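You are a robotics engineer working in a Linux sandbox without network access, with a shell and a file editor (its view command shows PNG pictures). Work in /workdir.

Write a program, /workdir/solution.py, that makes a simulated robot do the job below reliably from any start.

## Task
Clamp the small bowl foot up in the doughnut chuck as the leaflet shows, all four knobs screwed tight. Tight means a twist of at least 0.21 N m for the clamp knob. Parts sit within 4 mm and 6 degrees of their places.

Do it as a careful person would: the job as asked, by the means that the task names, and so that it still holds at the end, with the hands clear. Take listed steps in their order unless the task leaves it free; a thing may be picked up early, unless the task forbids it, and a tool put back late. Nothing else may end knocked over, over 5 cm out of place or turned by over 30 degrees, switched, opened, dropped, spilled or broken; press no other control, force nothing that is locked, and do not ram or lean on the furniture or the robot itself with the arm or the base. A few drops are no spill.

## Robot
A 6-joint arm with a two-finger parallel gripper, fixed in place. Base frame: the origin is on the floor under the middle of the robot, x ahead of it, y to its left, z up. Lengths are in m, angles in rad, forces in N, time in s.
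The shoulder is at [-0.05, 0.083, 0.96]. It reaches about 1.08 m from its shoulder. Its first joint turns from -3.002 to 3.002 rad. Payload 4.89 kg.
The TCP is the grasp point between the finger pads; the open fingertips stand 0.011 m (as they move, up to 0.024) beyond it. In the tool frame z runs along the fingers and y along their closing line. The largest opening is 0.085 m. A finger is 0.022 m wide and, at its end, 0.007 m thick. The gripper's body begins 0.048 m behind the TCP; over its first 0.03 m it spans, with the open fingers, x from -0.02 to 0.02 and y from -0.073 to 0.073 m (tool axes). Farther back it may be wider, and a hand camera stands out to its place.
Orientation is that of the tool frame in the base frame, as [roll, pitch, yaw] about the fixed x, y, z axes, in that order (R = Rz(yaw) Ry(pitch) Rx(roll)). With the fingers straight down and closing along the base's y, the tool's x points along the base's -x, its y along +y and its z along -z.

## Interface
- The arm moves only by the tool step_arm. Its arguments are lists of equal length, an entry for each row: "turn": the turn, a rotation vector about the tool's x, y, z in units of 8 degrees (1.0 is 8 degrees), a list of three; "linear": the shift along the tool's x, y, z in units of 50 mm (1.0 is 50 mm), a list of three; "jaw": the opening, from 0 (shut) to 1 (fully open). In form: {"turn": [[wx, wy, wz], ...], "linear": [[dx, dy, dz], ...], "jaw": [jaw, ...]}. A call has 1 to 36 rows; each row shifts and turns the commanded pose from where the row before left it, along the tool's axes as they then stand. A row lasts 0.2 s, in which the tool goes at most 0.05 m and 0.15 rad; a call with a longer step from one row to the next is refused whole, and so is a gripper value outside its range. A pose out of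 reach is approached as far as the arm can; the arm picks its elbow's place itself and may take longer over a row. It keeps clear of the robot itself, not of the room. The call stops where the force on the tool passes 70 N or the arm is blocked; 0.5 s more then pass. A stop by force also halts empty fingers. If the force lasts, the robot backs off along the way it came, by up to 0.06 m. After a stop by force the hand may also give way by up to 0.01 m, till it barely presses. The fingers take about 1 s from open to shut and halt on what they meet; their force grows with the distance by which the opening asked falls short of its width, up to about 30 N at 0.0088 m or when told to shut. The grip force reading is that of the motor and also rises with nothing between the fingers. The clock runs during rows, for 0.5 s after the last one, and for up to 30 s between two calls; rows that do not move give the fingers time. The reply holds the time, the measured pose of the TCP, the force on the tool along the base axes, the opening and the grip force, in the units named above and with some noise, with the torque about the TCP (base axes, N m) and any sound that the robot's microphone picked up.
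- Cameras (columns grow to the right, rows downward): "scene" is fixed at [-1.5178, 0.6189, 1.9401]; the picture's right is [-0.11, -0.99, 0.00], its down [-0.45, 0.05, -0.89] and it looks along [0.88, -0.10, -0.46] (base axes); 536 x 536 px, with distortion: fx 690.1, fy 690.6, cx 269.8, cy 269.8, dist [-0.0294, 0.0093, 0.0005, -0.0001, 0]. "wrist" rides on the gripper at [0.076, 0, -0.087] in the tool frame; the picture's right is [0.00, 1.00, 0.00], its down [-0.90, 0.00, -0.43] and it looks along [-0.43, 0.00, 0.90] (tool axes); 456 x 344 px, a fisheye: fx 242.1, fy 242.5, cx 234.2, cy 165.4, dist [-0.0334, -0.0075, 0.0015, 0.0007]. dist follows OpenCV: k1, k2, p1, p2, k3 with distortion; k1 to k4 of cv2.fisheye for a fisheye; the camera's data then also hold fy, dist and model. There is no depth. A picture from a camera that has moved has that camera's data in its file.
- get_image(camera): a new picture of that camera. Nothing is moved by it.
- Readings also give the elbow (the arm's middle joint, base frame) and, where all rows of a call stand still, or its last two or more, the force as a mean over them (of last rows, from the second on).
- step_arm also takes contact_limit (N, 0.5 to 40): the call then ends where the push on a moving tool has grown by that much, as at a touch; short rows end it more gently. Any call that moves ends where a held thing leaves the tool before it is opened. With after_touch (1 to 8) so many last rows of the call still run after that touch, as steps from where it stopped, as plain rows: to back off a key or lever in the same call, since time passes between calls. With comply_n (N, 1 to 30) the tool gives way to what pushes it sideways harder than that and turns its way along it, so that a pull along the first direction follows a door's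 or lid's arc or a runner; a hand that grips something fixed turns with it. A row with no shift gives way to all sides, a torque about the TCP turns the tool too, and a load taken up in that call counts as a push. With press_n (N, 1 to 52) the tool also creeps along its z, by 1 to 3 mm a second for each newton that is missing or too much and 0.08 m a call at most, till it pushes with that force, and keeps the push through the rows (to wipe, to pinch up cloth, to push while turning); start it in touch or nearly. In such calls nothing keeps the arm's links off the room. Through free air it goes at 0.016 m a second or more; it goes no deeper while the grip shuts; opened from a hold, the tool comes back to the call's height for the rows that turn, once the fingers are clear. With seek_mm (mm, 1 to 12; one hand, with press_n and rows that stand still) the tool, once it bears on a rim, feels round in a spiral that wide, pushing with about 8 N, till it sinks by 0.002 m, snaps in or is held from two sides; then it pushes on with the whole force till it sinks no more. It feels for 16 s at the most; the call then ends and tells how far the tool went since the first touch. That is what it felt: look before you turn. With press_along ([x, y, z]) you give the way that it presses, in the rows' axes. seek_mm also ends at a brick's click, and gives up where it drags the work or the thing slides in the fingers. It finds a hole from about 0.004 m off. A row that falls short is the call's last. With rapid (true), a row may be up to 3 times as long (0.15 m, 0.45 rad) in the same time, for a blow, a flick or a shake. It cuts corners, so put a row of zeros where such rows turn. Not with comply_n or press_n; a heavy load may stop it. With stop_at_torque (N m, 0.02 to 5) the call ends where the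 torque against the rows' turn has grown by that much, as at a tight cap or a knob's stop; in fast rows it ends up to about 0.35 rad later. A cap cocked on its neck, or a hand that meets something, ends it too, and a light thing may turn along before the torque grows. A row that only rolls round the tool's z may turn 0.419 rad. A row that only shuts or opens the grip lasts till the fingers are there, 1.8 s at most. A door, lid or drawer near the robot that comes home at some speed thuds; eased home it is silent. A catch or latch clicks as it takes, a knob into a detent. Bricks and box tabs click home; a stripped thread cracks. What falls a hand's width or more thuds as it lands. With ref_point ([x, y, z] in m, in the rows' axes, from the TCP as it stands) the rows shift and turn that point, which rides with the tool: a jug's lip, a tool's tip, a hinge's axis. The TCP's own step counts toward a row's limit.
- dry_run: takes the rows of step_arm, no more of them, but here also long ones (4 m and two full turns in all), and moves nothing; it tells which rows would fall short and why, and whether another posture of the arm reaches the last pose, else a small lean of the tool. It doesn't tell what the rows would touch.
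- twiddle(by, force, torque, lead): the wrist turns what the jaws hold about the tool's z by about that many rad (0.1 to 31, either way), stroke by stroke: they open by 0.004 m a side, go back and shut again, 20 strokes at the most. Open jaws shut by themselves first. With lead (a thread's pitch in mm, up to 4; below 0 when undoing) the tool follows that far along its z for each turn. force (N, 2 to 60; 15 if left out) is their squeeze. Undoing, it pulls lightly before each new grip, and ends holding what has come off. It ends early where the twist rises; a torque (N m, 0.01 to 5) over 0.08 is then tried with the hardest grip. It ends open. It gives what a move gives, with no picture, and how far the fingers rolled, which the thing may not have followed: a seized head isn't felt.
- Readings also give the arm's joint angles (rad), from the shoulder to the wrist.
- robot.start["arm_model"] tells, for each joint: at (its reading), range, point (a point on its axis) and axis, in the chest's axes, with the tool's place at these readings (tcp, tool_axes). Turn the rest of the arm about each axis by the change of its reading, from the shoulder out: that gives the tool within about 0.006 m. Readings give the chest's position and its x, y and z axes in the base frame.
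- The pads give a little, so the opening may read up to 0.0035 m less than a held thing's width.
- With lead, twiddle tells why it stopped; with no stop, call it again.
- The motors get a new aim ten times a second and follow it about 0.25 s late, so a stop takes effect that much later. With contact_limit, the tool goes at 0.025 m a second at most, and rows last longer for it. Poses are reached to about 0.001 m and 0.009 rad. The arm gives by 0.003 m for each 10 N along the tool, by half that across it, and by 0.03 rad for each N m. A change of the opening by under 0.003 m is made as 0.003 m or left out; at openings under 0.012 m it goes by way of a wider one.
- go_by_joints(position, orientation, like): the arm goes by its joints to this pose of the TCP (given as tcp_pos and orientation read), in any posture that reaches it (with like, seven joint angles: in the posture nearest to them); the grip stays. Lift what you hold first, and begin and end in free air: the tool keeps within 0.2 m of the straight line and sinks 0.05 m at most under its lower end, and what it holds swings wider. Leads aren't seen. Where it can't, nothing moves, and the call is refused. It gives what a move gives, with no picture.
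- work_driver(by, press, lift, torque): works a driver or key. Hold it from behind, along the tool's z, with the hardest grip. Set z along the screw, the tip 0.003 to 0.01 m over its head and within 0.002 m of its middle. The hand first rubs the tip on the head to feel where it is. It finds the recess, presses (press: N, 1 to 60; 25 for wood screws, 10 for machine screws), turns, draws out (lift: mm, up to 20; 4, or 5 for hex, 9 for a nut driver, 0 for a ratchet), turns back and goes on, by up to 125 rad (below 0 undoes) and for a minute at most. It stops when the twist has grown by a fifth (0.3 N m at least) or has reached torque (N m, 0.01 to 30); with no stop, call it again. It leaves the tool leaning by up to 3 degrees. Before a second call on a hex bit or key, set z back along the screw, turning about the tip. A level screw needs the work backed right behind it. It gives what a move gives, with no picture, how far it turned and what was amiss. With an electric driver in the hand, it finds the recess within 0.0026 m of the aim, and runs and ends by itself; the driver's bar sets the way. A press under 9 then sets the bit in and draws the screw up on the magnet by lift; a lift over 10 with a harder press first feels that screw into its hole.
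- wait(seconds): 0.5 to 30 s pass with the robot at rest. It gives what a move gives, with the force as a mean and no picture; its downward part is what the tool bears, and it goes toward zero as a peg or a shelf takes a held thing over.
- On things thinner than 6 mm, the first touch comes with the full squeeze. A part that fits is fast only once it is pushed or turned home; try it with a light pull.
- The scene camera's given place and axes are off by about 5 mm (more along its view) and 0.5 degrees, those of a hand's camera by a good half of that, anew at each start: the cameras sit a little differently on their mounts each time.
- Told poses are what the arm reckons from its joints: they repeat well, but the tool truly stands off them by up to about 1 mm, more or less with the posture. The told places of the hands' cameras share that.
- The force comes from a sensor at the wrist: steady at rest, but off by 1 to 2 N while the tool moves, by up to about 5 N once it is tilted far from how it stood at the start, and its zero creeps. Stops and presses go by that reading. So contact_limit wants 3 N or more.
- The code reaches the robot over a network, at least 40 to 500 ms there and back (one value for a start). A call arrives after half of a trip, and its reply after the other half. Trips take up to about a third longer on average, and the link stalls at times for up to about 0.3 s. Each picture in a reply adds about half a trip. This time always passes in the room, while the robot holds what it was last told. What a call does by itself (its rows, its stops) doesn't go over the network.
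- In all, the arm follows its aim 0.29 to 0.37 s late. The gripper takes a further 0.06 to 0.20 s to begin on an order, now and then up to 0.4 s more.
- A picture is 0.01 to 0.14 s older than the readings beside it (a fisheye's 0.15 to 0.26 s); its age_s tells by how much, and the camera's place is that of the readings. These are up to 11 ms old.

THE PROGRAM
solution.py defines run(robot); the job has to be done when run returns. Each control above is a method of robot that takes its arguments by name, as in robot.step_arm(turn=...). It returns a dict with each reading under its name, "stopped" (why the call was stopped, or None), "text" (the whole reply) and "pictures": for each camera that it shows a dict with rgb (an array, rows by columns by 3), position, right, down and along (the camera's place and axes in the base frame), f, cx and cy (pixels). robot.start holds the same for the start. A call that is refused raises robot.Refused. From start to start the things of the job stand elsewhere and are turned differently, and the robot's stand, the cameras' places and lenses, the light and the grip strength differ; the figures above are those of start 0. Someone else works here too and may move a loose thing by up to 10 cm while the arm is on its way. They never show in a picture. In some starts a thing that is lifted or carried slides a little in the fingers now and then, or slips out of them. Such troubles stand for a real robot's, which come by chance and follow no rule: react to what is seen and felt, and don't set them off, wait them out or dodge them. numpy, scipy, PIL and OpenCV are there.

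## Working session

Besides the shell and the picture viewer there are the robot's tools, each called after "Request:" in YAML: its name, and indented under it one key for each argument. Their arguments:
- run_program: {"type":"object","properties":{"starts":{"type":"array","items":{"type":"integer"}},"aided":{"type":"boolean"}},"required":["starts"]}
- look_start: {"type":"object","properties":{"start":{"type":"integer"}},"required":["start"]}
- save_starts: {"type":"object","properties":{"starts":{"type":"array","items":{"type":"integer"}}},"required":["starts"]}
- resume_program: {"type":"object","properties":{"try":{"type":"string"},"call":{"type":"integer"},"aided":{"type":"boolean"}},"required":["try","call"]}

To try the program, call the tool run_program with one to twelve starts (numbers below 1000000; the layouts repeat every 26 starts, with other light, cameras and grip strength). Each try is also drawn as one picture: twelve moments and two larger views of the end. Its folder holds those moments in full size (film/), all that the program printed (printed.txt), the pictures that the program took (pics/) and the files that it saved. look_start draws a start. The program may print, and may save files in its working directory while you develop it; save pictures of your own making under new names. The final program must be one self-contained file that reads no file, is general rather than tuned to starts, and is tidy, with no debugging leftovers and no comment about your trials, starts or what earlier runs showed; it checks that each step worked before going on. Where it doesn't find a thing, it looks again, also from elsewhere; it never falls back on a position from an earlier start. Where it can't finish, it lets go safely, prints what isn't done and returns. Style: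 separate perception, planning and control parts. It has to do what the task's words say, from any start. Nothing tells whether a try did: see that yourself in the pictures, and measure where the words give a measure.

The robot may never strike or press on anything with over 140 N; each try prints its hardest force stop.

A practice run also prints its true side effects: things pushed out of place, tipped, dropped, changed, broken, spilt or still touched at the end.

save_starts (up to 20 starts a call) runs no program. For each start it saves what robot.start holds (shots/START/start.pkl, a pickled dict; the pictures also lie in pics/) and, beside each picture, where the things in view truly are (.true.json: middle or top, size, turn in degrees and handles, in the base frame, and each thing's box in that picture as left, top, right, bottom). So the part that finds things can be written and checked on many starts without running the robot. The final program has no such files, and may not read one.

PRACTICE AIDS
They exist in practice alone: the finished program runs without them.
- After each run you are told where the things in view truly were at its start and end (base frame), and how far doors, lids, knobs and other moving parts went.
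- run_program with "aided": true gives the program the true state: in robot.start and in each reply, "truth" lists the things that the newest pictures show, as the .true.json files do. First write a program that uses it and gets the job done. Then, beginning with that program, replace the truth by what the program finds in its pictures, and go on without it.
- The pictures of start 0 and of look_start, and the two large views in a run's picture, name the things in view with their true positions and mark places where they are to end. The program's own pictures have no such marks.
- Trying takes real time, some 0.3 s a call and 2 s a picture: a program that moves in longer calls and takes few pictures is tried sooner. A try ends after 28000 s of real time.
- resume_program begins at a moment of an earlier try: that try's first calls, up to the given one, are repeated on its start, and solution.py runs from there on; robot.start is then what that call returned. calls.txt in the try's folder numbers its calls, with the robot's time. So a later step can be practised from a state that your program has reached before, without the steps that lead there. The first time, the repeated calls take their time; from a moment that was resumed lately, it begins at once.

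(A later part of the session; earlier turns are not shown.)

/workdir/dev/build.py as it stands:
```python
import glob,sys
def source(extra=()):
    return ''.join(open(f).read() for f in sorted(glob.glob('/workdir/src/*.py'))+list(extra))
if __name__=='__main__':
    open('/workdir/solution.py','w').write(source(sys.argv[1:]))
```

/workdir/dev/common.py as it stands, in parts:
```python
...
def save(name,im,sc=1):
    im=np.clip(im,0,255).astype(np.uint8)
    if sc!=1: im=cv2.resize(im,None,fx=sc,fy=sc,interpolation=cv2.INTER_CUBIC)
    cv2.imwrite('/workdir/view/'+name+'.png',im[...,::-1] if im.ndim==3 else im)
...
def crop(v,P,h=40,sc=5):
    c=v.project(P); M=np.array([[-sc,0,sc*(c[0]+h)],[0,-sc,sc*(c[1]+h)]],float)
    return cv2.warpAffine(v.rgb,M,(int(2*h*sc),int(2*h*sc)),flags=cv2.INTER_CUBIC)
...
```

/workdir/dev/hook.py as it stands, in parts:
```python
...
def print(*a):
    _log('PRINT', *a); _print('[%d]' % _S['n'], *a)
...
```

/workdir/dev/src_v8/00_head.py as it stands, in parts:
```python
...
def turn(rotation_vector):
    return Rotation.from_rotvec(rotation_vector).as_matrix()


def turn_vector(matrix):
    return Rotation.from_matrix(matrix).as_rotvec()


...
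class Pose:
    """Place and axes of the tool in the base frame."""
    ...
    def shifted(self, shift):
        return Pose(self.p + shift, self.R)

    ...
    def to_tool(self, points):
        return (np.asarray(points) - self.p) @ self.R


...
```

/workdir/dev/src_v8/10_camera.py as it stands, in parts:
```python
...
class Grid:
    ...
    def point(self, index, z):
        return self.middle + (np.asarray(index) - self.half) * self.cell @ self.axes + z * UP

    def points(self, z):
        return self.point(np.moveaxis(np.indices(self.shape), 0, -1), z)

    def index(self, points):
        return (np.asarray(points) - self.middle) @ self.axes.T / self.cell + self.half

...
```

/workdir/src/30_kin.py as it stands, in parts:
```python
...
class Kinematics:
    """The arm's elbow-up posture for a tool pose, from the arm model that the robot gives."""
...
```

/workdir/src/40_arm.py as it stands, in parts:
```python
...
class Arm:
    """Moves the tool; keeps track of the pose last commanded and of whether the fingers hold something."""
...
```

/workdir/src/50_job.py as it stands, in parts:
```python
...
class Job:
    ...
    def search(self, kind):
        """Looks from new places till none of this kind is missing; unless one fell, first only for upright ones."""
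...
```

```bash
cd /workdir && head -14 runs/059_start26167/printed.txt; ls runs/059_start26167/film; python3 -c "
from PIL import Image; import glob
f=sorted(glob.glob('runs/059_start26167/film/*')); a=Image.open(f[0]); b=Image.open(f[-1]); print(a.size)
s=Image.open('shots/26167/pics/000_scene.png').crop((300,20,500,380)).resize((600,1080),Image.LANCZOS)
c=Image.new('RGB',(1400,1080)); c.paste(s,(0,0)); c.paste(b.crop((300,0,560,340)).resize((780,1020),Image.LANCZOS),(600,0)); c=c.point(lambda v:min(255,v*1.6)); c.save('view/p.png')"
```

```text
ok [ 1.56 -0.95  0.    0.55 -0.4   1.57  1.56] [-0.08 -0.4   1.33] [1.559, -0.949, 0.0, 0.55, -0.4, 1.571, 1.559] None [-0.5, 0.1, -0.4]
refused [ 1.56 -0.95  0.    0.55 -0.4   2.74  1.56] [ 0.14 -0.4   1.47]
refused [ 1.56 -0.8   0.    0.3  -0.5   2.74  1.56] [ 0.14 -0.39  1.51]
refused [ 1.65 -0.8   0.    0.3  -0.5   2.74  1.56] [ 0.18 -0.38  1.51]
refused [ 1.73 -0.8   0.    0.3  -0.5   2.74  1.56] [ 0.21 -0.37  1.51]
refused [ 1.8  -0.8   0.    0.3  -0.5   2.74  1.56] [ 0.24 -0.36  1.51]
refused [ 1.56 -0.8   0.    0.3   0.5   2.74  1.56] [ 0.14 -0.36  1.63]
refused [ 1.65 -0.8   0.    0.3   0.5   2.74  1.56] [ 0.18 -0.35  1.63]
refused [ 1.73 -0.8   0.    0.3   0.5   2.74  1.56] [ 0.2  -0.34  1.63]
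refused [ 1.8  -0.8   0.    0.3   0.5   2.74  1.56] [ 0.23 -0.33  1.63]
refused [ 1.56 -0.65  0.    0.25 -0.4   2.74  1.56] [ 0.14 -0.31  1.57]
refused [ 1.65 -0.65  0.    0.25 -0.4   2.74  1.56] [ 0.17 -0.3   1.57]
refused [ 1.73 -0.65  0.    0.25 -0.4   2.74  1.56] [ 0.2  -0.29  1.57]
refused [ 1.8  -0.65  0.    0.25 -0.4   2.74  1.56] [ 0.22 -0.28  1.57]
00_0s.png
01_0s.png
02_0s.png
03_5s.png
04_5s.png
05_5s.png
06_5s.png
07_5s.png
08_5s.png
09_5s.png
10_5s.png
11_5s.png
(640, 400)
```

View /workdir/view/p.png

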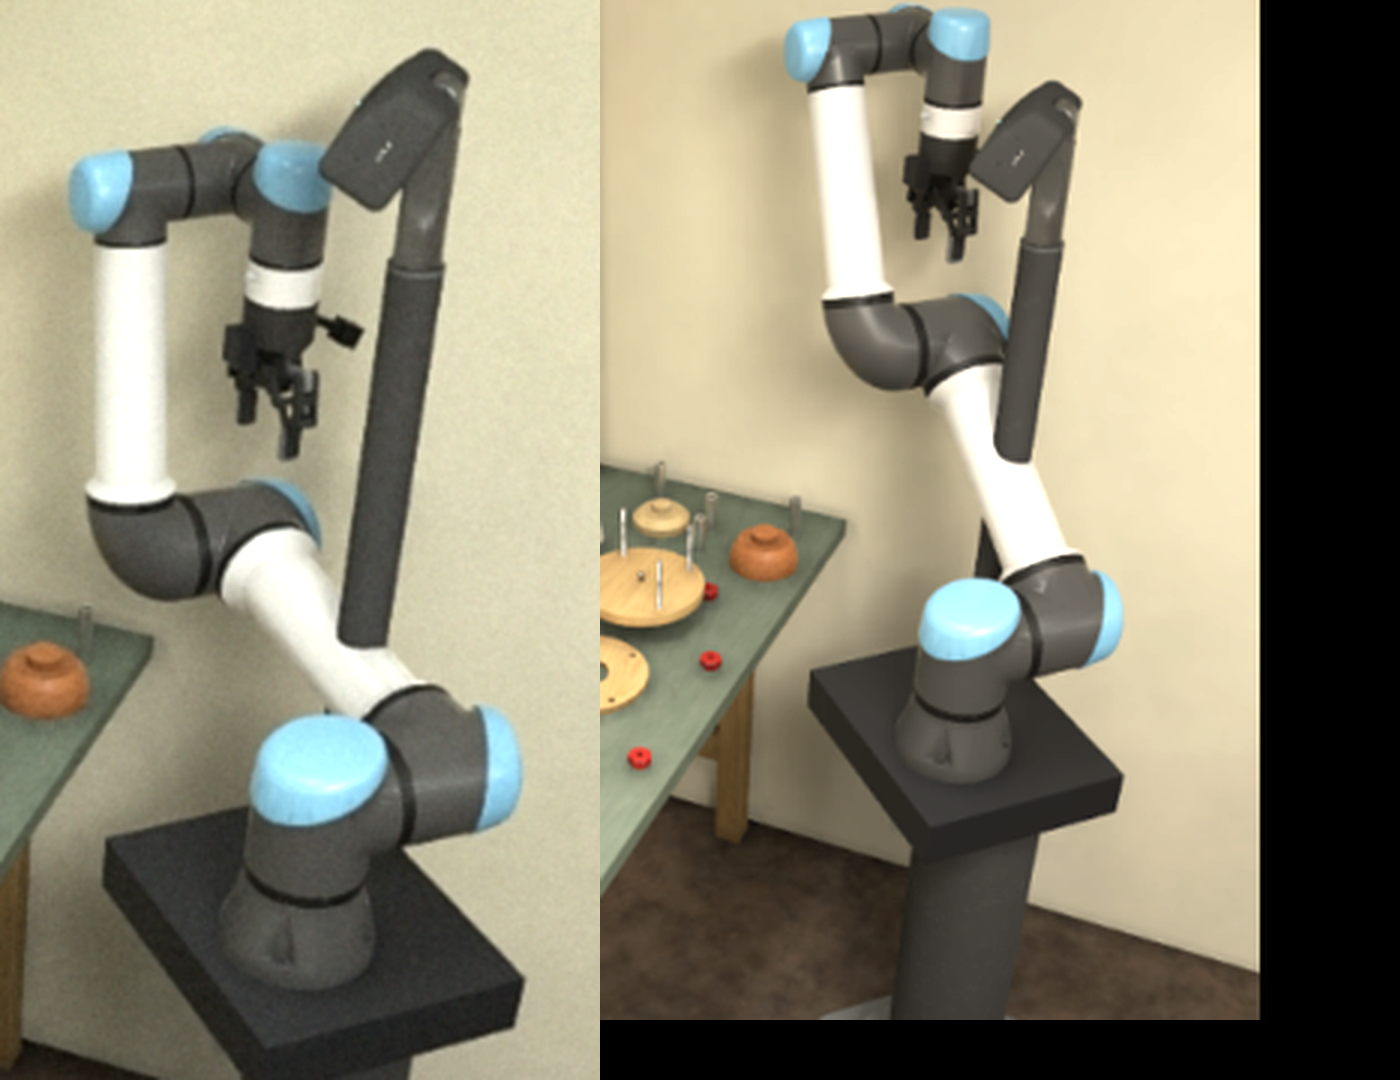

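```bash
cd /workdir && cat > dev/peek.py <<'EOF'

import re
def run(robot):
    K = Kinematics(robot.start); arm = Arm(robot, K); home = arm.pose; first = np.array(K.model['at']); now = [first]
    def fk(j):
        pose = home
        for point, axis, change in zip(K.points[::-1], K.model["axis"][::-1], (j - first)[::-1]):
            pose = Pose(point, turn(change * np.array(axis))) @ pose.shifted(-point)
        return pose
    def free(k, by):
        J = np.linspace(now[0], now[0] + by * np.eye(7)[k], 31); P = [fk(j) for j in J]
        T = [(turn_vector(a.R.T @ b.R) / np.radians(8)).tolist() for a, b in zip(P, P[1:])]; L = [(a.to_tool(b.p) / 0.05).tolist() for a, b in zip(P, P[1:])]
        t = robot.dry_run(turn=T, linear=L, jaw=[1.0] * len(T))['text']; m = re.search(r'\(row (\d+): ([^;]*)', t)
        return '%.2f%s' % (J[int(m[1]) - 1 if m else -1][k], '' if not m else 'b' if 'body' in m[2] else '?')
    def go(q1, q2, q3, pitch, q5, q6):
        j = np.array([q1, q2, 0, q3, q2 + q3 + pitch, q5, q6]); pose = fk(j)
        try:
            r = robot.go_by_joints(position=pose.p.tolist(), orientation=Rotation.from_matrix(pose.R).as_euler('xyz').tolist(), like=j.tolist())
            now[0] = np.array(r['joint angles']); print('ok', now[0].round(2), 'q1', free(0, -1.2), free(0, 1.2), 'q2', free(1, 1.2), 'q4', free(4, 2)); return True
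        except robot.Refused as e: print('no', j.round(2))
    q1, q6 = first[0], first[6]; h = np.pi / 2
    print('q1', free(0, -1.2), free(0, 1.2))
    go(q1, -1.3, 0.9, 0, h, q6)
    for p in (0, 0.8, 1.6, 2.4): go(q1, -1.1, 0.55, p, h, q6)
    for q2 in (-0.95, -0.8, -0.65, -0.5, -0.3, 0):
        if not go(q1, q2, 0.35, 2.4, h, q6): break
EOF
python3 dev/build.py dev/peek.py
```

```text
(no output)
```

Request:
run_program:
  starts: [26167]
  aided: true

```text
start 26167: the program ran to its end; ended at 7 s after 24 calls; force stops 0; side effects: none; picture: runs/060_start26167/film.png
truly, at the start (base frame, m): centring block middle [0.184, -0.75, 0.76], turned -137.0 degrees; rim pad middle [0.723, -0.255, 0.744], turned 9.0 degrees; small tenoned bowl middle [0.073, -0.576, 0.77], turned 4.0 degrees; cork collar middle [0.62, -0.11, 0.744], turned 155.0 degrees; clamp ring middle [0.44, -0.383, 0.746], turned -125.0 degrees; stop sleeve middle [0.156, -0.648, 0.771], turned 124.0 degrees; stop sleeve middle [0.151, -0.839, 0.771], turned 70.0 degrees; stop sleeve middle [0.111, -0.707, 0.771], turned -73.0 degrees; stop sleeve middle [-0.017, -0.652, 0.771], turned -46.0 degrees; clamp knob middle [0.195, -0.514, 0.749], turned 42.0 degrees; clamp knob middle [0.26, -0.344, 0.749], turned -100.0 degrees; clamp knob middle [0.649, -0.427, 0.749], turned -125.0 degrees; clamp knob middle [0.433, -0.173, 0.749], turned -103.0 degrees
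truly, at the end (base frame, m): centring block middle [0.184, -0.75, 0.76], turned -137.0 degrees; rim pad middle [0.723, -0.255, 0.744], turned 9.0 degrees; small tenoned bowl middle [0.073, -0.576, 0.77], turned 4.0 degrees; cork collar middle [0.62, -0.11, 0.744], turned 155.0 degrees; clamp ring middle [0.44, -0.383, 0.746], turned -125.0 degrees; stop sleeve middle [0.156, -0.648, 0.771], turned 124.0 degrees; stop sleeve middle [0.151, -0.839, 0.771], turned 70.0 degrees; stop sleeve middle [0.111, -0.707, 0.771], turned -73.0 degrees; stop sleeve middle [-0.017, -0.652, 0.771], turned -46.0 degrees; clamp knob middle [0.195, -0.514, 0.749], turned 42.0 degrees; clamp knob middle [0.26, -0.344, 0.749], turned -100.0 degrees; clamp knob middle [0.649, -0.427, 0.749], turned -125.0 degrees; clamp knob middle [0.433, -0.173, 0.749], turned -103.0 degrees
q1 1.56b 1.72b
ok [ 1.56 -1.3   0.    0.9  -0.4   1.57  1.56] q1 1.56b 1.72b q2 -1.06b q4 0.80b
ok [ 1.56 -1.1   0.    0.55 -0.55  1.57  1.56] q1 1.56b 1.76b q2 -0.82b q4 0.45b
ok [ 1.56 -1.1   0.    0.55  0.25  1.57  1.56] q1 1.56b 1.76b q2 -1.06b q4 0.45b
no [ 1.56 -1.1   0.    0.55  1.05  1.57  1.56]
ok [ 1.61 -1.08  0.    0.52  0.46  1.51  1.46] q1 1.61b 1.77b q2 -1.08b q4 0.46b
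no [ 1.56 -0.95  0.    0.35  1.8   1.57  1.56]
```

```bash
cd /workdir && python3 - <<'EOF'
s=open('dev/peek.py').read()
s=s[:s.index("    q1, q6 = first[0]")].replace("'q4', free(4, 2))", "'q4', free(4, 2), r['stopped'], r['ft_force'])")+'''    q1, q6 = 1.71, first[6]; h = np.pi / 2
    for p in (0, 1.0, 2.0):
        if not go(q1, -1.05, 0.2, p, h, q6): return
    for q2 in (-0.85, -0.65, -0.45, -0.2, 0.1):
        if not go(q1, q2, 0.2, 2.0, h, q6): return
    go(q1, 0, 0.8, 1, h, q6); go(q1, -0.1, 1.4, 0, h, q6)
'''
open('dev/peek.py','w').write(s)
EOF
python3 dev/build.py dev/peek.py
```

```text
(no output)
```

Request:
run_program:
  starts: [26167]
  aided: true

```text
start 26167: the program ran to its end; ended at 9 s after 21 calls; force stops 0; side effects: none; picture: runs/061_start26167/film.png
truly, at the start (base frame, m): centring block middle [0.184, -0.75, 0.76], turned -137.0 degrees; rim pad middle [0.723, -0.255, 0.744], turned 9.0 degrees; small tenoned bowl middle [0.073, -0.576, 0.77], turned 4.0 degrees; cork collar middle [0.62, -0.11, 0.744], turned 155.0 degrees; clamp ring middle [0.44, -0.383, 0.746], turned -125.0 degrees; stop sleeve middle [0.156, -0.648, 0.771], turned 124.0 degrees; stop sleeve middle [0.151, -0.839, 0.771], turned 70.0 degrees; stop sleeve middle [0.111, -0.707, 0.771], turned -73.0 degrees; stop sleeve middle [-0.017, -0.652, 0.771], turned -46.0 degrees; clamp knob middle [0.195, -0.514, 0.749], turned 42.0 degrees; clamp knob middle [0.26, -0.344, 0.749], turned -100.0 degrees; clamp knob middle [0.649, -0.427, 0.749], turned -125.0 degrees; clamp knob middle [0.433, -0.173, 0.749], turned -103.0 degrees
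truly, at the end (base frame, m): centring block middle [0.184, -0.75, 0.76], turned -137.0 degrees; rim pad middle [0.723, -0.255, 0.744], turned 9.0 degrees; small tenoned bowl middle [0.073, -0.576, 0.77], turned 4.0 degrees; cork collar middle [0.62, -0.11, 0.744], turned 155.0 degrees; clamp ring middle [0.44, -0.383, 0.746], turned -125.0 degrees; stop sleeve middle [0.156, -0.648, 0.771], turned 124.0 degrees; stop sleeve middle [0.151, -0.839, 0.771], turned 70.0 degrees; stop sleeve middle [0.111, -0.707, 0.771], turned -73.0 degrees; stop sleeve middle [-0.017, -0.652, 0.771], turned -46.0 degrees; clamp knob middle [0.195, -0.514, 0.749], turned 42.0 degrees; clamp knob middle [0.26, -0.344, 0.749], turned -100.0 degrees; clamp knob middle [0.649, -0.427, 0.749], turned -125.0 degrees; clamp knob middle [0.433, -0.173, 0.749], turned -103.0 degrees
ok [ 1.71 -1.05  0.    0.2  -0.85  1.57  1.56] q1 1.71b 1.75b q2 -0.69b q4 1.15 None [0.0, 0.3, 0.1]
ok [ 1.71 -1.04  0.    0.18  0.13  1.57  1.56] q1 1.71b 1.75b q2 -0.80b q4 2.13 None [-0.9, -1.8, -1.3]
ok [ 1.71 -1.05  0.    0.2   1.15  1.57  1.56] q1 1.71b 1.75b q2 -0.69b q4 3.15 None [0.3, -3.4, -2.4]
ok [ 1.71 -0.84  0.    0.18  1.34  1.57  1.56] q1 1.71b 1.79b q2 -0.68b q4 3.34 None [0.6, -3.0, -2.0]
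no [ 1.71 -0.65  0.    0.2   1.55  1.57  1.56]
```

```bash
cd /workdir; ls; wc -l src/*; cat src/30_kin.py; cat dev/peek.py
```

```text
dev
pics
runs
shots
solution.py
src
start0
view
   121 src/00_head.py
   116 src/05_dims.py
   183 src/10_camera.py
   131 src/12_bench.py
   110 src/14_edges.py
    56 src/16_fit.py
   172 src/17_parts.py
   109 src/18_fallen.py
   137 src/20_scene.py
    93 src/30_kin.py
   133 src/32_space.py
   375 src/34_plan.py
   129 src/40_arm.py
   406 src/50_job.py
  2271 total


# -------------------------------------------------------------------- planning

class Kinematics:
    """The arm's elbow-up posture for a tool pose, from the arm model that the robot gives."""

    def __init__(self, start):
        self.model = model = start["arm_model"]
        self.points = points = np.array(model["point"]) + start["chest position"]
        forward, left = heading(np.array([0, np.pi / 2]) + model["at"][0])
        plane = points @ np.array([forward, UP]).T
        self.shoulder = at_height(points[0], points[1, 2])
        self.upper_arm = np.linalg.norm(plane[3] - plane[1])
        self.forearm = np.linalg.norm(plane[4] - plane[3])
        self.forearm_side, self.wrist_side = (points[[4, 5]] - points[0]) @ left
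        hand_axis, wrist_axis = np.array(model["axis"][6]), np.array(model["axis"][5])
        self.wrist_link = abs((points[6] - points[5]) @ wrist_axis)
        self.hand_link = (np.array(model["tcp"]) + start["chest position"] - points[5]) @ hand_axis
        self.elbow_range = (model["range"][3][0] + 0.25, model["range"][3][1] - 0.1)
        self.roll_limit = model["range"][6][1] - 0.06

    def swing(self, pose):
        """Angle of the first joint."""
        out = pose.p - self.hand_link * pose.R[:, 2] - self.shoulder
        return bearing(out) - np.arcsin(min(self.wrist_side / np.hypot(out[0], out[1]), 1.0))

    def unfolding(self, home):
        """Joint angles and poses that lead from the first pose into the elbow-up posture; none if the arm is in it.

        An arm that reaches backward is raised over its shoulder, and then swung round to about where the hand was.
        """
        first = np.array(self.model["at"])
        if abs(wrap(self.swing(home) - first[0])) < 0.3:
            return
        raised = np.array([first[0], -0.2, 0, 1.4, 1.2, np.pi / 2, first[6]])
        last = np.r_[np.clip(self.swing(home), -1.2, 1.2), raised[1:6], 0]
        for joints in (*np.linspace(first, raised, 4)[1:], *np.linspace(raised, last, 5)[1:]):
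            pose = home
            for point, axis, change in zip(self.points[::-1], self.model["axis"][::-1], (joints - first)[::-1]):
                pose = Pose(point, turn(change * np.array(axis))) @ pose.shifted(-point)
            yield joints, pose

    def balls(self, pose):
        """Centres and radii of balls that cover forearm and wrist; None if out of reach."""
        hand_axis, swing = pose.R[:, 2], self.swing(pose)
        left = heading(swing + np.pi / 2)
        wrist_axis = np.cross(hand_axis, left)
        if np.linalg.norm(wrist_axis) < 0.35:
            return None
        wrist_axis = unit(wrist_axis)
        roll = np.arctan2(pose.R[:, 1] @ wrist_axis, pose.R[:, 1] @ np.cross(wrist_axis, hand_axis))
        outer = pose.p - self.hand_link * hand_axis
        middle = outer - self.wrist_link * wrist_axis
        inner = middle - (self.wrist_side - self.forearm_side) * left
        root = self.shoulder + self.forearm_side * left
        span = np.linalg.norm(inner - root)
        bend = (span ** 2 - self.upper_arm ** 2 - self.forearm ** 2) / (2 * self.upper_arm * self.forearm)
        if not np.cos(self.elbow_range[1]) < bend < np.cos(self.elbow_range[0]) or abs(roll) > self.roll_limit:
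            return None
        along = (span ** 2 + self.upper_arm ** 2 - self.forearm ** 2) / (2 * span)
        line = unit(inner - root)
        elbow = root + along * line + np.sqrt(self.upper_arm ** 2 - along ** 2) * np.cross(line, left)
        # Swung far round, the arm would meet the robot's own mast, and the sooner the higher its elbow stands.
        if not np.interp(elbow[2] - self.shoulder[2], (0.29, 0.37), (-2.1, -1.88)) < swing < 1.8:
            return None
        centres = [elbow, (elbow + inner) / 2, (elbow + 3 * inner) / 4, inner - 0.02 * left, middle, outer,
                   outer + 0.06 * hand_axis]
        return np.array(centres), np.array([0.08, 0.05, 0.05, 0.055, 0.06, 0.06, 0.048])

    def within_reach(self, pose):
        """The pose, drawn toward the shoulder as far as is needed to reach it with ease."""
        inward = unit(at_height(self.shoulder - pose.p, 0.0))
        for pull in np.arange(0, 0.3, 0.01):
            if self.balls(pose.shifted((pull - 0.02) * inward)):
                return pose.shifted(pull * inward)
        raise Trouble("the arm can't reach where it has to look from")

    def between(self, start, end, step=0.028):
        """Poses from start (left out) straight to end, eased in and out; the hand rolls the way its joint can."""
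        swing = self.swing(start)
        first = swing + wrap(start.yaw - swing)
        swing += wrap(self.swing(end) - swing)
        spin = swing + wrap(end.yaw - swing) - first
        tilt = turn_vector((turn(UP * spin) @ start.R).T @ end.R)
        count = int(np.ceil(max(np.linalg.norm(end.p - start.p) / step, (abs(spin) + np.linalg.norm(tilt)) / 0.09, 1)))
        return [Pose(start.p + part * (end.p - start.p), turn(UP * spin * part) @ start.R @ turn(tilt * part))
                for part in (1 - np.cos(np.arange(1, count + 1) / count * np.pi)) / 2]

    def through(self, corners, step=0.028):
        """Poses from the first of these corners (left out) through the others."""
        return [pose for start, end in zip(corners, corners[1:]) if not end.near(start, 0.0002, 0.001)
                for pose in self.between(start, end, step)]

import re
def run(robot):
    K = Kinematics(robot.start); arm = Arm(robot, K); home = arm.pose; first = np.array(K.model['at']); now = [first]
    def fk(j):
        pose = home
        for point, axis, change in zip(K.points[::-1], K.model["axis"][::-1], (j - first)[::-1]):
            pose = Pose(point, turn(change * np.array(axis))) @ pose.shifted(-point)
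        return pose
    def free(k, by):
        J = np.linspace(now[0], now[0] + by * np.eye(7)[k], 31); P = [fk(j) for j in J]
        T = [(turn_vector(a.R.T @ b.R) / np.radians(8)).tolist() for a, b in zip(P, P[1:])]; L = [(a.to_tool(b.p) / 0.05).tolist() for a, b in zip(P, P[1:])]
        t = robot.dry_run(turn=T, linear=L, jaw=[1.0] * len(T))['text']; m = re.search(r'\(row (\d+): ([^;]*)', t)
        return '%.2f%s' % (J[int(m[1]) - 1 if m else -1][k], '' if not m else 'b' if 'body' in m[2] else '?')
    def go(q1, q2, q3, pitch, q5, q6):
        j = np.array([q1, q2, 0, q3, q2 + q3 + pitch, q5, q6]); pose = fk(j)
        try:
            r = robot.go_by_joints(position=pose.p.tolist(), orientation=Rotation.from_matrix(pose.R).as_euler('xyz').tolist(), like=j.tolist())
            now[0] = np.array(r['joint angles']); print('ok', now[0].round(2), 'q1', free(0, -1.2), free(0, 1.2), 'q2', free(1, 1.2), 'q4', free(4, 2), r['stopped'], r['ft_force']); return True
        except robot.Refused as e: print('no', j.round(2))
    q1, q6 = 1.71, first[6]; h = np.pi / 2
    for p in (0, 1.0, 2.0):
        if not go(q1, -1.05, 0.2, p, h, q6): return
    for q2 in (-0.85, -0.65, -0.45, -0.2, 0.1):
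        if not go(q1, q2, 0.2, 2.0, h, q6): return
    go(q1, 0, 0.8, 1, h, q6); go(q1, -0.1, 1.4, 0, h, q6)
```

```bash
cd /workdir; cat src/40_arm.py; cat dev/build.py
```

```text
# --------------------------------------------------------------------- control

class Arm:
    """Moves the tool; keeps track of the pose last commanded and of whether the fingers hold something."""

    ROWS = 36

    def __init__(self, robot, kinematics):
        self.robot, self.kinematics = robot, kinematics
        self.mount, self.held_width = np.zeros(6), 0.0
        self._read(robot.start)
        self.aim, self.jaw = self.pose, min(self.gap / OPEN, 1.0)

    def _read(self, reply):
        self.pose = Pose(np.array(reply["tcp_pos"]), Rotation.from_euler("xyz", reply["orientation"]).as_matrix())
        self.gap, self.stopped = reply["finger_gap"], reply["stopped"] or ""

    def _call(self, control, **arguments):
        try:
            reply = control(**arguments)
        except self.robot.Refused as refusal:
            raise Trouble(f"a move was refused ({refusal})") from refusal
        self._read(reply)
        return reply

    def _rows(self, poses, **options):
        turns, shifts, last = [], [], self.aim
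        for pose in poses:
            turns.append((turn_vector(last.R.T @ pose.R) / np.radians(8)).tolist())
            shifts.append((last.to_tool(pose.p) / 0.05).tolist())
            last = pose
        self._call(self.robot.step_arm, turn=turns, linear=shifts, jaw=[self.jaw] * len(poses), **options)
        self.aim = self.pose if self.stopped else last
        if self.held_width and (self.gap < self.held_width / 3 or "left the tool" in self.stopped):
            self.held_width = 0.0
            raise Slipped("the part left the fingers")

    def _follow(self, poses):
        """Through these poses in free air, and at rest in the last."""
        poses = poses + [poses[-1]] * 2
        for first in range(0, len(poses), self.ROWS):
            self._rows(poses[first:first + self.ROWS])
            if self.stopped:
                raise Trouble(f"the arm was {self.stopped}")
        # In free air the tool stands within one motor step of what was commanded.
        shift, twist = self.pose.p - self.aim.p, turn_vector(self.pose.R @ self.aim.R.T)
        self.aim = Pose(self.pose.p - np.clip(shift, -0.0007, 0.0007),
                        turn(twist - np.clip(twist, -0.006, 0.006)) @ self.aim.R)

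    def travel(self, *corners, step=0.028):
        for way in (corners, corners[-1:]):
            self._follow(self.kinematics.through([self.aim, *way], step) or [self.aim])
            if self.pose.near(corners[-1], 0.003, 0.03):
                return
        raise Trouble("the arm fell short of its pose")

    def unfold(self):
        for joints, pose in self.kinematics.unfolding(self.pose):
            self._call(self.robot.go_by_joints, position=pose.p.tolist(), like=joints.tolist(),
                       orientation=Rotation.from_matrix(pose.R).as_euler("xyz").tolist())
            self.aim = self.pose
            if self.stopped:
                raise Trouble(f"the arm was {self.stopped}")

    def align(self, pose, point):
        """Goes to a near pose, and trims till this point of the tool frame stands plumb over its place."""
        self.travel(pose, step=0.01)
        for _ in range(3):
            miss = at_height(pose.to_base(point) - self.pose.to_base(point), 0.0)
            if np.linalg.norm(miss) < 0.0006:
                return
            self._follow([self.aim.shifted(0.7 * miss)])

    def feel(self, shift, limit=4.0):
        """Straight along `shift` till the tool touches something; True if it did."""
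        start, count = self.aim, int(np.clip(np.ceil(np.linalg.norm(shift) / 0.004), 1, self.ROWS))
        self._rows([start.shifted(shift * (row + 1) / count) for row in range(count)], contact_limit=limit)
        if "row's line" in self.stopped:
            self.aim = start.shifted(unit(shift) * (unit(shift) @ (self.pose.p - start.p)))
        return bool(self.stopped)

    def creep(self, place, limit):
        """Straight to a place where there may be little room; a touch on the way is a trouble."""
        if np.linalg.norm(place - self.aim.p) > 0.0004 and self.feel(place - self.aim.p, limit):
            raise Trouble("the hand touched something on its way")

    def reach_for(self, place):
        """Like `creep`, but the fingertips may brush what the part stands on at the very end."""
        way = place - self.aim.p
        if self.feel(way, 6):
            if np.linalg.norm(place - self.pose.p) > 0.003:
                raise Trouble("the hand touched something on its way")
            self._follow([self.aim.shifted(-0.001 * unit(way))])

    def seek(self):
        """Presses down lightly and feels round for the hole or peg that the held part should meet."""
        self._rows([self.aim] * 2, press_n=8, seek_mm=4, press_along=(-UP @ self.aim.R).tolist())
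        self.aim = self.pose

    def wipe(self, shift):
        """Presses down lightly while it draws the fingertips along `shift`, and for a while after."""
        self._rows([self.aim.shifted(shift * min(row / 12, 1)) for row in range(1, 25)], press_n=5)
        self.aim = self.pose

    def open_to(self, gap):
        self.held_width, self.jaw = 0.0, min(gap / OPEN, 1.0)
        if abs(self.gap - gap) > 0.001:
            self._rows([self.aim] * 3)

    def shut_on(self, width):
        self.jaw = 0.0
        self._rows([self.aim] * 3)
        if not -0.005 < self.gap - width < 0.003:
            raise Trouble(f"the fingers shut to {self.gap * 1000:.0f} mm instead of {width * 1000:.0f} mm")
        self.held_width = self.gap

    def screw(self, angle, torque, lead):
        """Turns what is between the fingers; returns the angle rolled and whether the torque was reached."""
        reply = self._call(self.robot.twiddle, by=angle, force=15, torque=torque, lead=lead * 1000)
        self.aim, self.held_width, self.jaw = self.pose, 0.0, min(self.gap / OPEN, 1.0)
        if "shut on nothing" in reply["text"]:
            raise Slipped("the knob left the fingers")
        return abs(reply.get("fingers rolled", 0.0)), "rose to the torque" in reply["text"]

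    def look(self):
        picture = self.robot.get_image(camera="wrist")["pictures"]["wrist"]
        return View(picture, self.mount, self.pose, self.gap)
import glob,sys
def source(extra=()):
    return ''.join(open(f).read() for f in sorted(glob.glob('/workdir/src/*.py'))+list(extra))
if __name__=='__main__':
    open('/workdir/solution.py','w').write(source(sys.argv[1:]))
```

```bash
cd /workdir; cat src/50_job.py
```

```text
# --------------------------------------------------------------------- the job

class Job:
    """Takes the leaflet's steps in their order, checks each, and mends what goes wrong."""

    TORQUE = 0.32

    def __init__(self, robot):
        self.kinematics = Kinematics(robot.start)
        self.arm = arm = Arm(robot, self.kinematics)
        pictures = robot.start["pictures"]
        self.first_views = [View(pictures["scene"]), View(pictures["wrist"], arm.mount, arm.pose, arm.gap)]
        self.home = self.scene = self.planner = self.overview = None
        self.load, self.last_seen = None, None

    def do(self):
        self.arm.unfold()
        self.home = self.arm.pose
        self.persist(self.survey, tries=3)
        self.persist(self.clear_chuck_side, tries=8, needed=False)
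        for kind in PARTS:
            self.persist(lambda: self.seat_all(kind))
        self.persist(self.check_knobs)
        self.stand_clear()

    def persist(self, step, tries=12, needed=True):
        for left in reversed(range(tries)):
            try:
                return step()
            except TROUBLES as trouble:
                if (needed and not left) or isinstance(trouble, Hopeless):
                    raise
                print(f"Trying again: {trouble}.")
                self.free_hand()

    # Looking

    def look(self):
        view = self.arm.look()
        view.screens = self.scene.screens()
        return view

    def sight_chuck(self):
        """Rough place of the chuck, from the first pictures or from turning the hand where it stood at first."""
        arm, home = self.arm, self.home
        views, self.first_views = self.first_views, []
        for swerve in (0, 0.9, -0.9, None):
            tinted = [(view, bench_tint(view)) for view in views]
            middle, score = max([spot_chuck(*pair) for pair in tinted if pair[1] is not None] + [(None, 0.0)],
                                key=lambda found: found[1])
            if score > 0.3:
                return middle
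            if swerve is not None:
                arm.travel(Pose.hand(home.p, bearing(home.p) + swerve, 0.3))
                views = [arm.look()]
        raise Trouble("the chuck is nowhere in sight")

    def survey(self):
        """Measures chuck and bench from several sides, and notes all that stands on the bench."""
        self.arm.mount[:] = 0
        arm, middle = self.arm, self.sight_chuck()
        arm.open_to(OPEN)
        arm.travel(Pose.hand(at_height(middle - 0.12 * heading(bearing(middle)), 1.1), bearing(middle)))
        first = arm.look()
        green = bench_tint(first)
        middle, score = (None, 0.0) if green is None else spot_chuck(first, green)
        if score < 0.3:
            raise Trouble("the chuck is not where it seemed to be")
        yaw = bench_facing(first, green, middle)
        around, views = standing(at_height(middle, 0.0), yaw), []
        for place, swerve in (((0, -0.2, 1.0), 0), ((0.01, -0.02, 0.96), -1.2), ((0.03, 0, 0.94), 0),
                              ((0.01, 0.02, 0.96), 1.2), ((0, 0.2, 1.0), 0), ((0, 0.45, 1.0), 0)):
            arm.travel(self.kinematics.within_reach(Pose.hand(around.to_base(place), yaw + swerve)))
            views.append(arm.look())
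        chuck = measure_chuck(views[:5], middle, green)
        bench = measure_bench([first, *views[::2], views[-1]], green, chuck.p, yaw)
        self.scene = Scene(PartFinder(green), bench, chuck)
        self.planner, self.overview = Planner(self.kinematics, self.scene), views
        for view in views:
            view.screens = self.scene.screens()
        self.scene.update(views)
        self.scene.note_clutter(views)

    def look_from(self, pose):
        self.go(pose)
        self.arm.open_to(OPEN)
        return self.look()

    def likely_places(self, kind, points):
        """Middle of a search and weights for its points: round where a part was last seen, else the survey's gaps."""
        if self.last_seen is not None:
            return self.last_seen, 0.1 + np.exp(-np.sum((points - self.last_seen)[:, :2] ** 2, 1) / 0.15 ** 2)
        middle = np.mean([self.scene.chuck.p] + [thing.middle for thing in self.scene.loose_of(kind)], 0)
        gaps = np.prod([1 - view.shows(points) for view in self.overview], 0)
        return middle, (0.1 + gaps) / (0.2 + np.linalg.norm(points - middle, axis=1))

    def search(self, kind):
        """Looks from new places till none of this kind is missing; unless one fell, first only for upright ones."""
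        scene, followed = self.scene, []
        points, upright_only = scene.resting_places(kind), 0 if scene.fallen is kind else 8
        near, unseen = self.likely_places(kind, points)
        for count in range(24):
            if kind not in scene.missing():
                break
            view = self.look_from(self.planner.best_view(kind, self.overview[0], points, unseen))
            unseen *= 0.9 * 0.05 ** view.shows(points)
            scene.update([view])
            fresh = [lead for lead in (leads(kind, view, scene) if count >= upright_only else ())
                     if sum(lead.passes(point) < 0.02 for point in followed) <= count // 8]
            for lead in sorted(fresh[:4], key=lambda lead: apart(lead.point, near))[:2]:
                if kind in scene.missing():
                    followed.append(lead.point)
                    scene.examine(lead, [view] + [self.look_from(pose) for pose in self.planner.views_round(lead)])
            if count == 5:
                scene.fallen = None
        scene.fallen = None

    # Moving parts

    def go(self, pose):
        load = None
        if self.load:
            sunk = self.load.surface() - slack(self.load.kind) * UP @ pose.R
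            load = np.concatenate([self.load.surface(), sunk])
        try:
            self.arm.travel(*self.planner.space().route(self.arm.aim, pose, self.arm.gap, load)[1:])
        except Trouble:
            self.planner.failed.append(pose)
            raise

    def take(self, pick):
        """Looks at the part once more, grips it and lifts it clear."""
        arm, kind = self.arm, pick.thing.kind
        self.last_seen = pick.thing.middle
        self.go(pick.hover)
        arm.open_to(pick.width + OPENING)
        self.scene.update([self.look()], pick.thing.middle)
        pick = self.planner.adjusted(pick)
        if pick is None:
            raise Trouble(f"the {kind.name} is not where it was, or something has come in its way")
        arm.travel(pick.hover, step=0.01)
        self.scene.loose.remove(pick.thing)
        try:
            arm.reach_for(pick.grip.p)
            arm.shut_on(pick.width)
            self.load = in_fingers(Thing(kind, pick.frame), arm.pose, arm.gap)
            for pose in pick.exits[:-1]:
                arm.creep(pose.p, 15)
        except Trouble:
            self.back_out(pick)
            raise
        arm.travel(pick.exits[-1], step=0.02)
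        self.check_load()

    def back_out(self, pick):
        """After a pick that failed: leaves the part where it was, and goes back the way the hand came."""
        arm = self.arm
        if not self.load or arm.held_width:
            self.planner.failed.append(pick.hover)
        if arm.held_width:
            arm.feel(pick.grip.p - arm.aim.p, 15)
        self.scene.fallen = pick.thing.kind if self.load or arm.gap > 0.004 else None
        self.load = None
        arm.open_to(pick.width + OPENING)
        arm.travel(pick.hover, step=0.012)

    def check_load(self):
        """Measures anew how the part lies in the fingers."""
        match = self.scene.finder.fit_held(self.look(), self.load, slack(self.load.kind))
        if match.good:
            self.load = in_fingers(match.thing, self.arm.pose, self.arm.gap)

    def height_over(self, goal):
        return (self.arm.pose @ self.load.frame).p[2] - goal.p[2]

    def hover_over(self, goal, rise):
        self.arm.align((goal @ self.load.frame.inverse()).shifted(UP * rise), self.load.frame.p)

    def lower(self, goal, enough):
        """Lowers the part by feel; True if it came to rest no more than `enough` over the goal."""
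        for limit in (4, 6):
            touched = self.arm.feel(-UP * (self.height_over(goal) + 0.005), limit)
            if self.height_over(goal) < enough:
                return touched or self.arm.feel(-UP * 0.008)
        return False

    def bring(self, goals):
        """Carries the part to over the best of these frames, and returns that frame."""
        kind, held = self.load.kind, self.load.frame
        goal = self.planner.best_goal(self.planner.space(), kind, held, goals)
        if goal is None:
            raise Trouble(f"the hand has no room to put the {kind.name} down")
        self.go((goal @ held.inverse()).shifted(UP * self.planner.entry(kind, goal)))
        return goal

    def let_go(self, goal):
        arm, kind, hold = self.arm, self.load.kind, HOLDS[self.load.kind]
        rise = self.planner.entry(kind, goal) - self.height_over(goal)
        if goal.p[2] > CHUCK_Z - 0.005:
            arm.creep(arm.aim.p + hold.ease * UP, 15)
        gap, self.load, self.last_seen = grip_width(kind, self.load.frame) + hold.spare, None, goal.p
        arm.open_to(gap)
        arm.creep(arm.aim.p + rise * UP, 10)

    def set_down(self, goals):
        """Puts the part on the bench; unless it came down upright and where expected, it has to be looked for."""
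        kind, goal = self.load.kind, self.bring(goals)
        self.arm.feel(-UP * (self.height_over(goal) + 0.04))
        thing, as_expected = Thing(kind, goal), abs(self.height_over(goal)) < 0.004
        self.let_go(goal)
        if as_expected and thing.stands_on_bench:
            self.scene.loose.append(thing)
        else:
            self.scene.fallen = kind

    def free_hand(self):
        """After a trouble: whatever is still in the fingers goes back on the bench."""
        if self.load and self.arm.held_width:
            kind, place = self.load.kind, self.arm.pose.to_base(self.load.middle)
            for spot in self.planner.free_spots(self.planner.space(), kind, place):
                try:
                    return self.set_down([standing(spot, spin) for spin in SPINS])
                except Trouble as trouble:
                    print(f"While putting the {kind.name} down: {trouble}.")
                    if not self.arm.held_width:
                        break
            else:
                raise Hopeless(f"no place to put the {kind.name} down")
        if self.load:
            self.scene.fallen = self.load.kind
            self.last_seen, self.load = self.arm.pose.to_base(self.load.middle), None

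    # The leaflet's steps

    def clear_chuck_side(self):
        """Small parts that the growing stack would shut in are moved out beforehand."""
        for _ in range(8):
            for kind in self.scene.missing():
                self.search(kind)
            pick = self.planner.early_shift()
            if pick is None:
                return
            self.take(pick)
            self.set_down(pick.goals)

    def seat_all(self, kind):
        shifts = 0
        while True:
            self.search(kind)
            if not self.scene.free_seats(kind):
                return
            if not self.scene.loose_of(kind):
                raise Hopeless(f"a {kind.name} is nowhere to be seen")
            if self.scene.hanging(kind):
                self.nudge_home(self.scene.hanging(kind))
                continue
            pick = self.planner.next_pick(kind)
            if pick is None:
                self.last_seen = self.scene.loose_of(kind)[0].middle
                self.scene.forget(kind, self.last_seen)
                raise Trouble(f"the hand has no room to take the {kind.name}")
            shifts += not pick.seats_it
            if shifts > 8:
                raise Hopeless(f"the {kind.name} can't be brought to where it can be taken")
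            self.take(pick)
            if pick.seats_it:
                self.seat(self.bring(pick.goals))
            else:
                self.set_down(pick.goals)

    def seat(self, goal):
        """Fits the held part onto its seat, which it hangs over, and checks the result."""
        kind = self.load.kind
        entry = self.planner.entry(kind, goal)
        for _ in range(4):
            self.check_load()
            self.hover_over(goal, entry)
            if self.insert(goal):
                break
            self.arm.creep(self.arm.aim.p + UP * (entry - self.height_over(goal)), 15)
        else:
            raise Trouble(f"the {kind.name} does not go onto its seat")
        if kind is KNOB:
            self.load, self.last_seen = None, goal.p
            self.tighten(goal.p, THREAD)
        else:
            self.let_go(goal)
        self.confirm(Thing(kind, goal))

    def insert(self, goal):
        """Lowers the part onto its seat, feeling round if it lands on a pin or stud; True if it went on."""
        arm, kind = self.arm, self.load.kind
        for second in (False, True):
            if kind is KNOB:
                self.lower(goal, THREAD + 0.004)
                if arm.feel(UP * 0.005, 5):
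                    return True
            elif self.lower(goal, HOLDS[kind].drop + 0.006 + slack(kind) * (kind is SLEEVE)):
                if kind is SLEEVE and self.height_over(goal) > 0.003:
                    # It may stand on the rim pad's edge; drawn outward against its stud, it goes by.
                    arm.creep(arm.aim.p + 0.001 * UP + 0.0015 * unit(goal.p - self.scene.chuck.p), 15)
                    arm.feel(-0.014 * UP, 6)
                return True
            if second or kind not in (BLOCK, SLEEVE, KNOB):
                return False
            arm.seek()

    def nudge_home(self, thing):
        """With no room for a finger inside it, a hanging ring is drawn onto its seat from above."""
        arm, seat = self.arm, self.scene.free_seats(thing.kind)[0]
        self.go(self.planner.plan_nudge(thing, seat))
        self.scene.loose.remove(thing)
        self.scene.fallen, self.last_seen = thing.kind, seat
        arm.open_to(0.0)
        arm.feel(-0.05 * UP, 3)
        arm.wipe(at_height(seat - thing.frame.p, 0.0))
        arm.creep(at_height(arm.aim.p, seat[2] + 0.09), 15)
        arm.open_to(OPEN)
        self.confirm(Thing(thing.kind, standing(seat)))

    def tighten(self, seat, rise):
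        """Screws down the knob between the fingers, which stands so far over its seat."""
        arm, tool_z = self.arm, seat[2] + HOLDS[KNOB].tips + finger_reach(HOLDS[KNOB].width)
        for angle in (3, 20, 20, 20, 20, 20):
            rolled, tight = arm.screw(angle, self.TORQUE, LEAD)
            rise = max(rise - rolled * LEAD / (2 * np.pi), 0.0)
            if tight:
                break
            arm.align(Pose.hand(at_height(seat, tool_z + rise), arm.pose.yaw), np.zeros(3))
        arm.creep(arm.aim.p + 0.03 * UP, 10)
        if not tight:
            raise Trouble("the knob does not get tight")

    def press_collar(self, seat):
        """Presses on the collar on both sides of the bowl's foot; True if its top lies at the right height."""
        arm, gap = self.arm, 0.056
        flush = Pose.hand(seat + UP * (COLLAR.height + finger_reach(gap)), arm.pose.yaw)
        arm.open_to(gap)
        arm.travel(flush.shifted(0.03 * UP))
        arm.feel(-0.036 * UP)
        if arm.pose.p[2] > flush.p[2] + 0.003:
            arm.seek()
        miss = arm.pose.p[2] - flush.p[2]
        arm.creep(arm.aim.p + 0.035 * UP, 15)
        return abs(miss) < 0.004

    def confirm(self, thing):
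        """Checks that a part that was let go sits on its seat; block and sleeves were felt to go onto pin and studs."""
        if thing.kind is COLLAR:
            sits = self.press_collar(thing.frame.p)
        elif thing.kind in (BLOCK, SLEEVE):
            sits = True
        else:
            match = self.scene.finder.fit_free([self.look()], thing)
            sits = match.good and self.scene.is_on_seat(match.thing)
        if not sits:
            self.scene.fallen = thing.kind
            raise Trouble(f"the {thing.kind.name} does not sit on its seat")
        self.scene.seated.append(thing)

    def check_knobs(self):
        """Once all are on, each knob is tried again, crosswise."""
        scene, hold = self.scene, HOLDS[KNOB]
        self.seat_all(KNOB)
        for seat in scene.chuck.to_base(SEATS[KNOB])[[0, 2, 1, 3]]:
            knob = min(scene.seated, key=lambda thing: np.linalg.norm(thing.frame.p - seat))
            grip = Pose.hand(at_height(seat, knob.frame.p[2] + hold.tips + finger_reach(hold.width)), scene.bench.yaw)
            self.go(grip.shifted(0.03 * UP))
            self.arm.open_to(hold.width + hold.spare)
            scene.seated.remove(knob)
            self.last_seen = seat
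            self.arm.creep(grip.p, 6)
            self.tighten(seat, knob.frame.p[2] - seat[2])
            self.confirm(Thing(KNOB, standing(seat)))

    def stand_clear(self):
        bench = self.scene.bench
        self.go(Pose.hand(bench.frame.to_base([-0.12, 0.1, 0.32]), bench.yaw))

    def give_up(self):
        """Puts down what is held, where it is if nowhere else, and takes the hand away."""
        try:
            self.free_hand()
        except TROUBLES:
            self.arm.feel(-UP * (self.arm.pose.p[2] - BENCH_Z))
            self.load = None
            self.arm.open_to(self.arm.gap + OPENING)
        if self.scene:
            self.stand_clear()

    def left_to_do(self):
        kinds = [kind for kind in PARTS if self.scene is None or self.scene.free_seats(kind)]
        return ", ".join(kind.name for kind in kinds) or "the last check of the knobs"


def run(robot):
    job = Job(robot)
    try:
        job.do()
        print("Done: the bowl is clamped and all four knobs are tight.")
    except TROUBLES as trouble:
        print(f"Stopped: {trouble}. Not done: {job.left_to_do()}.")
        with suppress(*TROUBLES):
            job.give_up()
```

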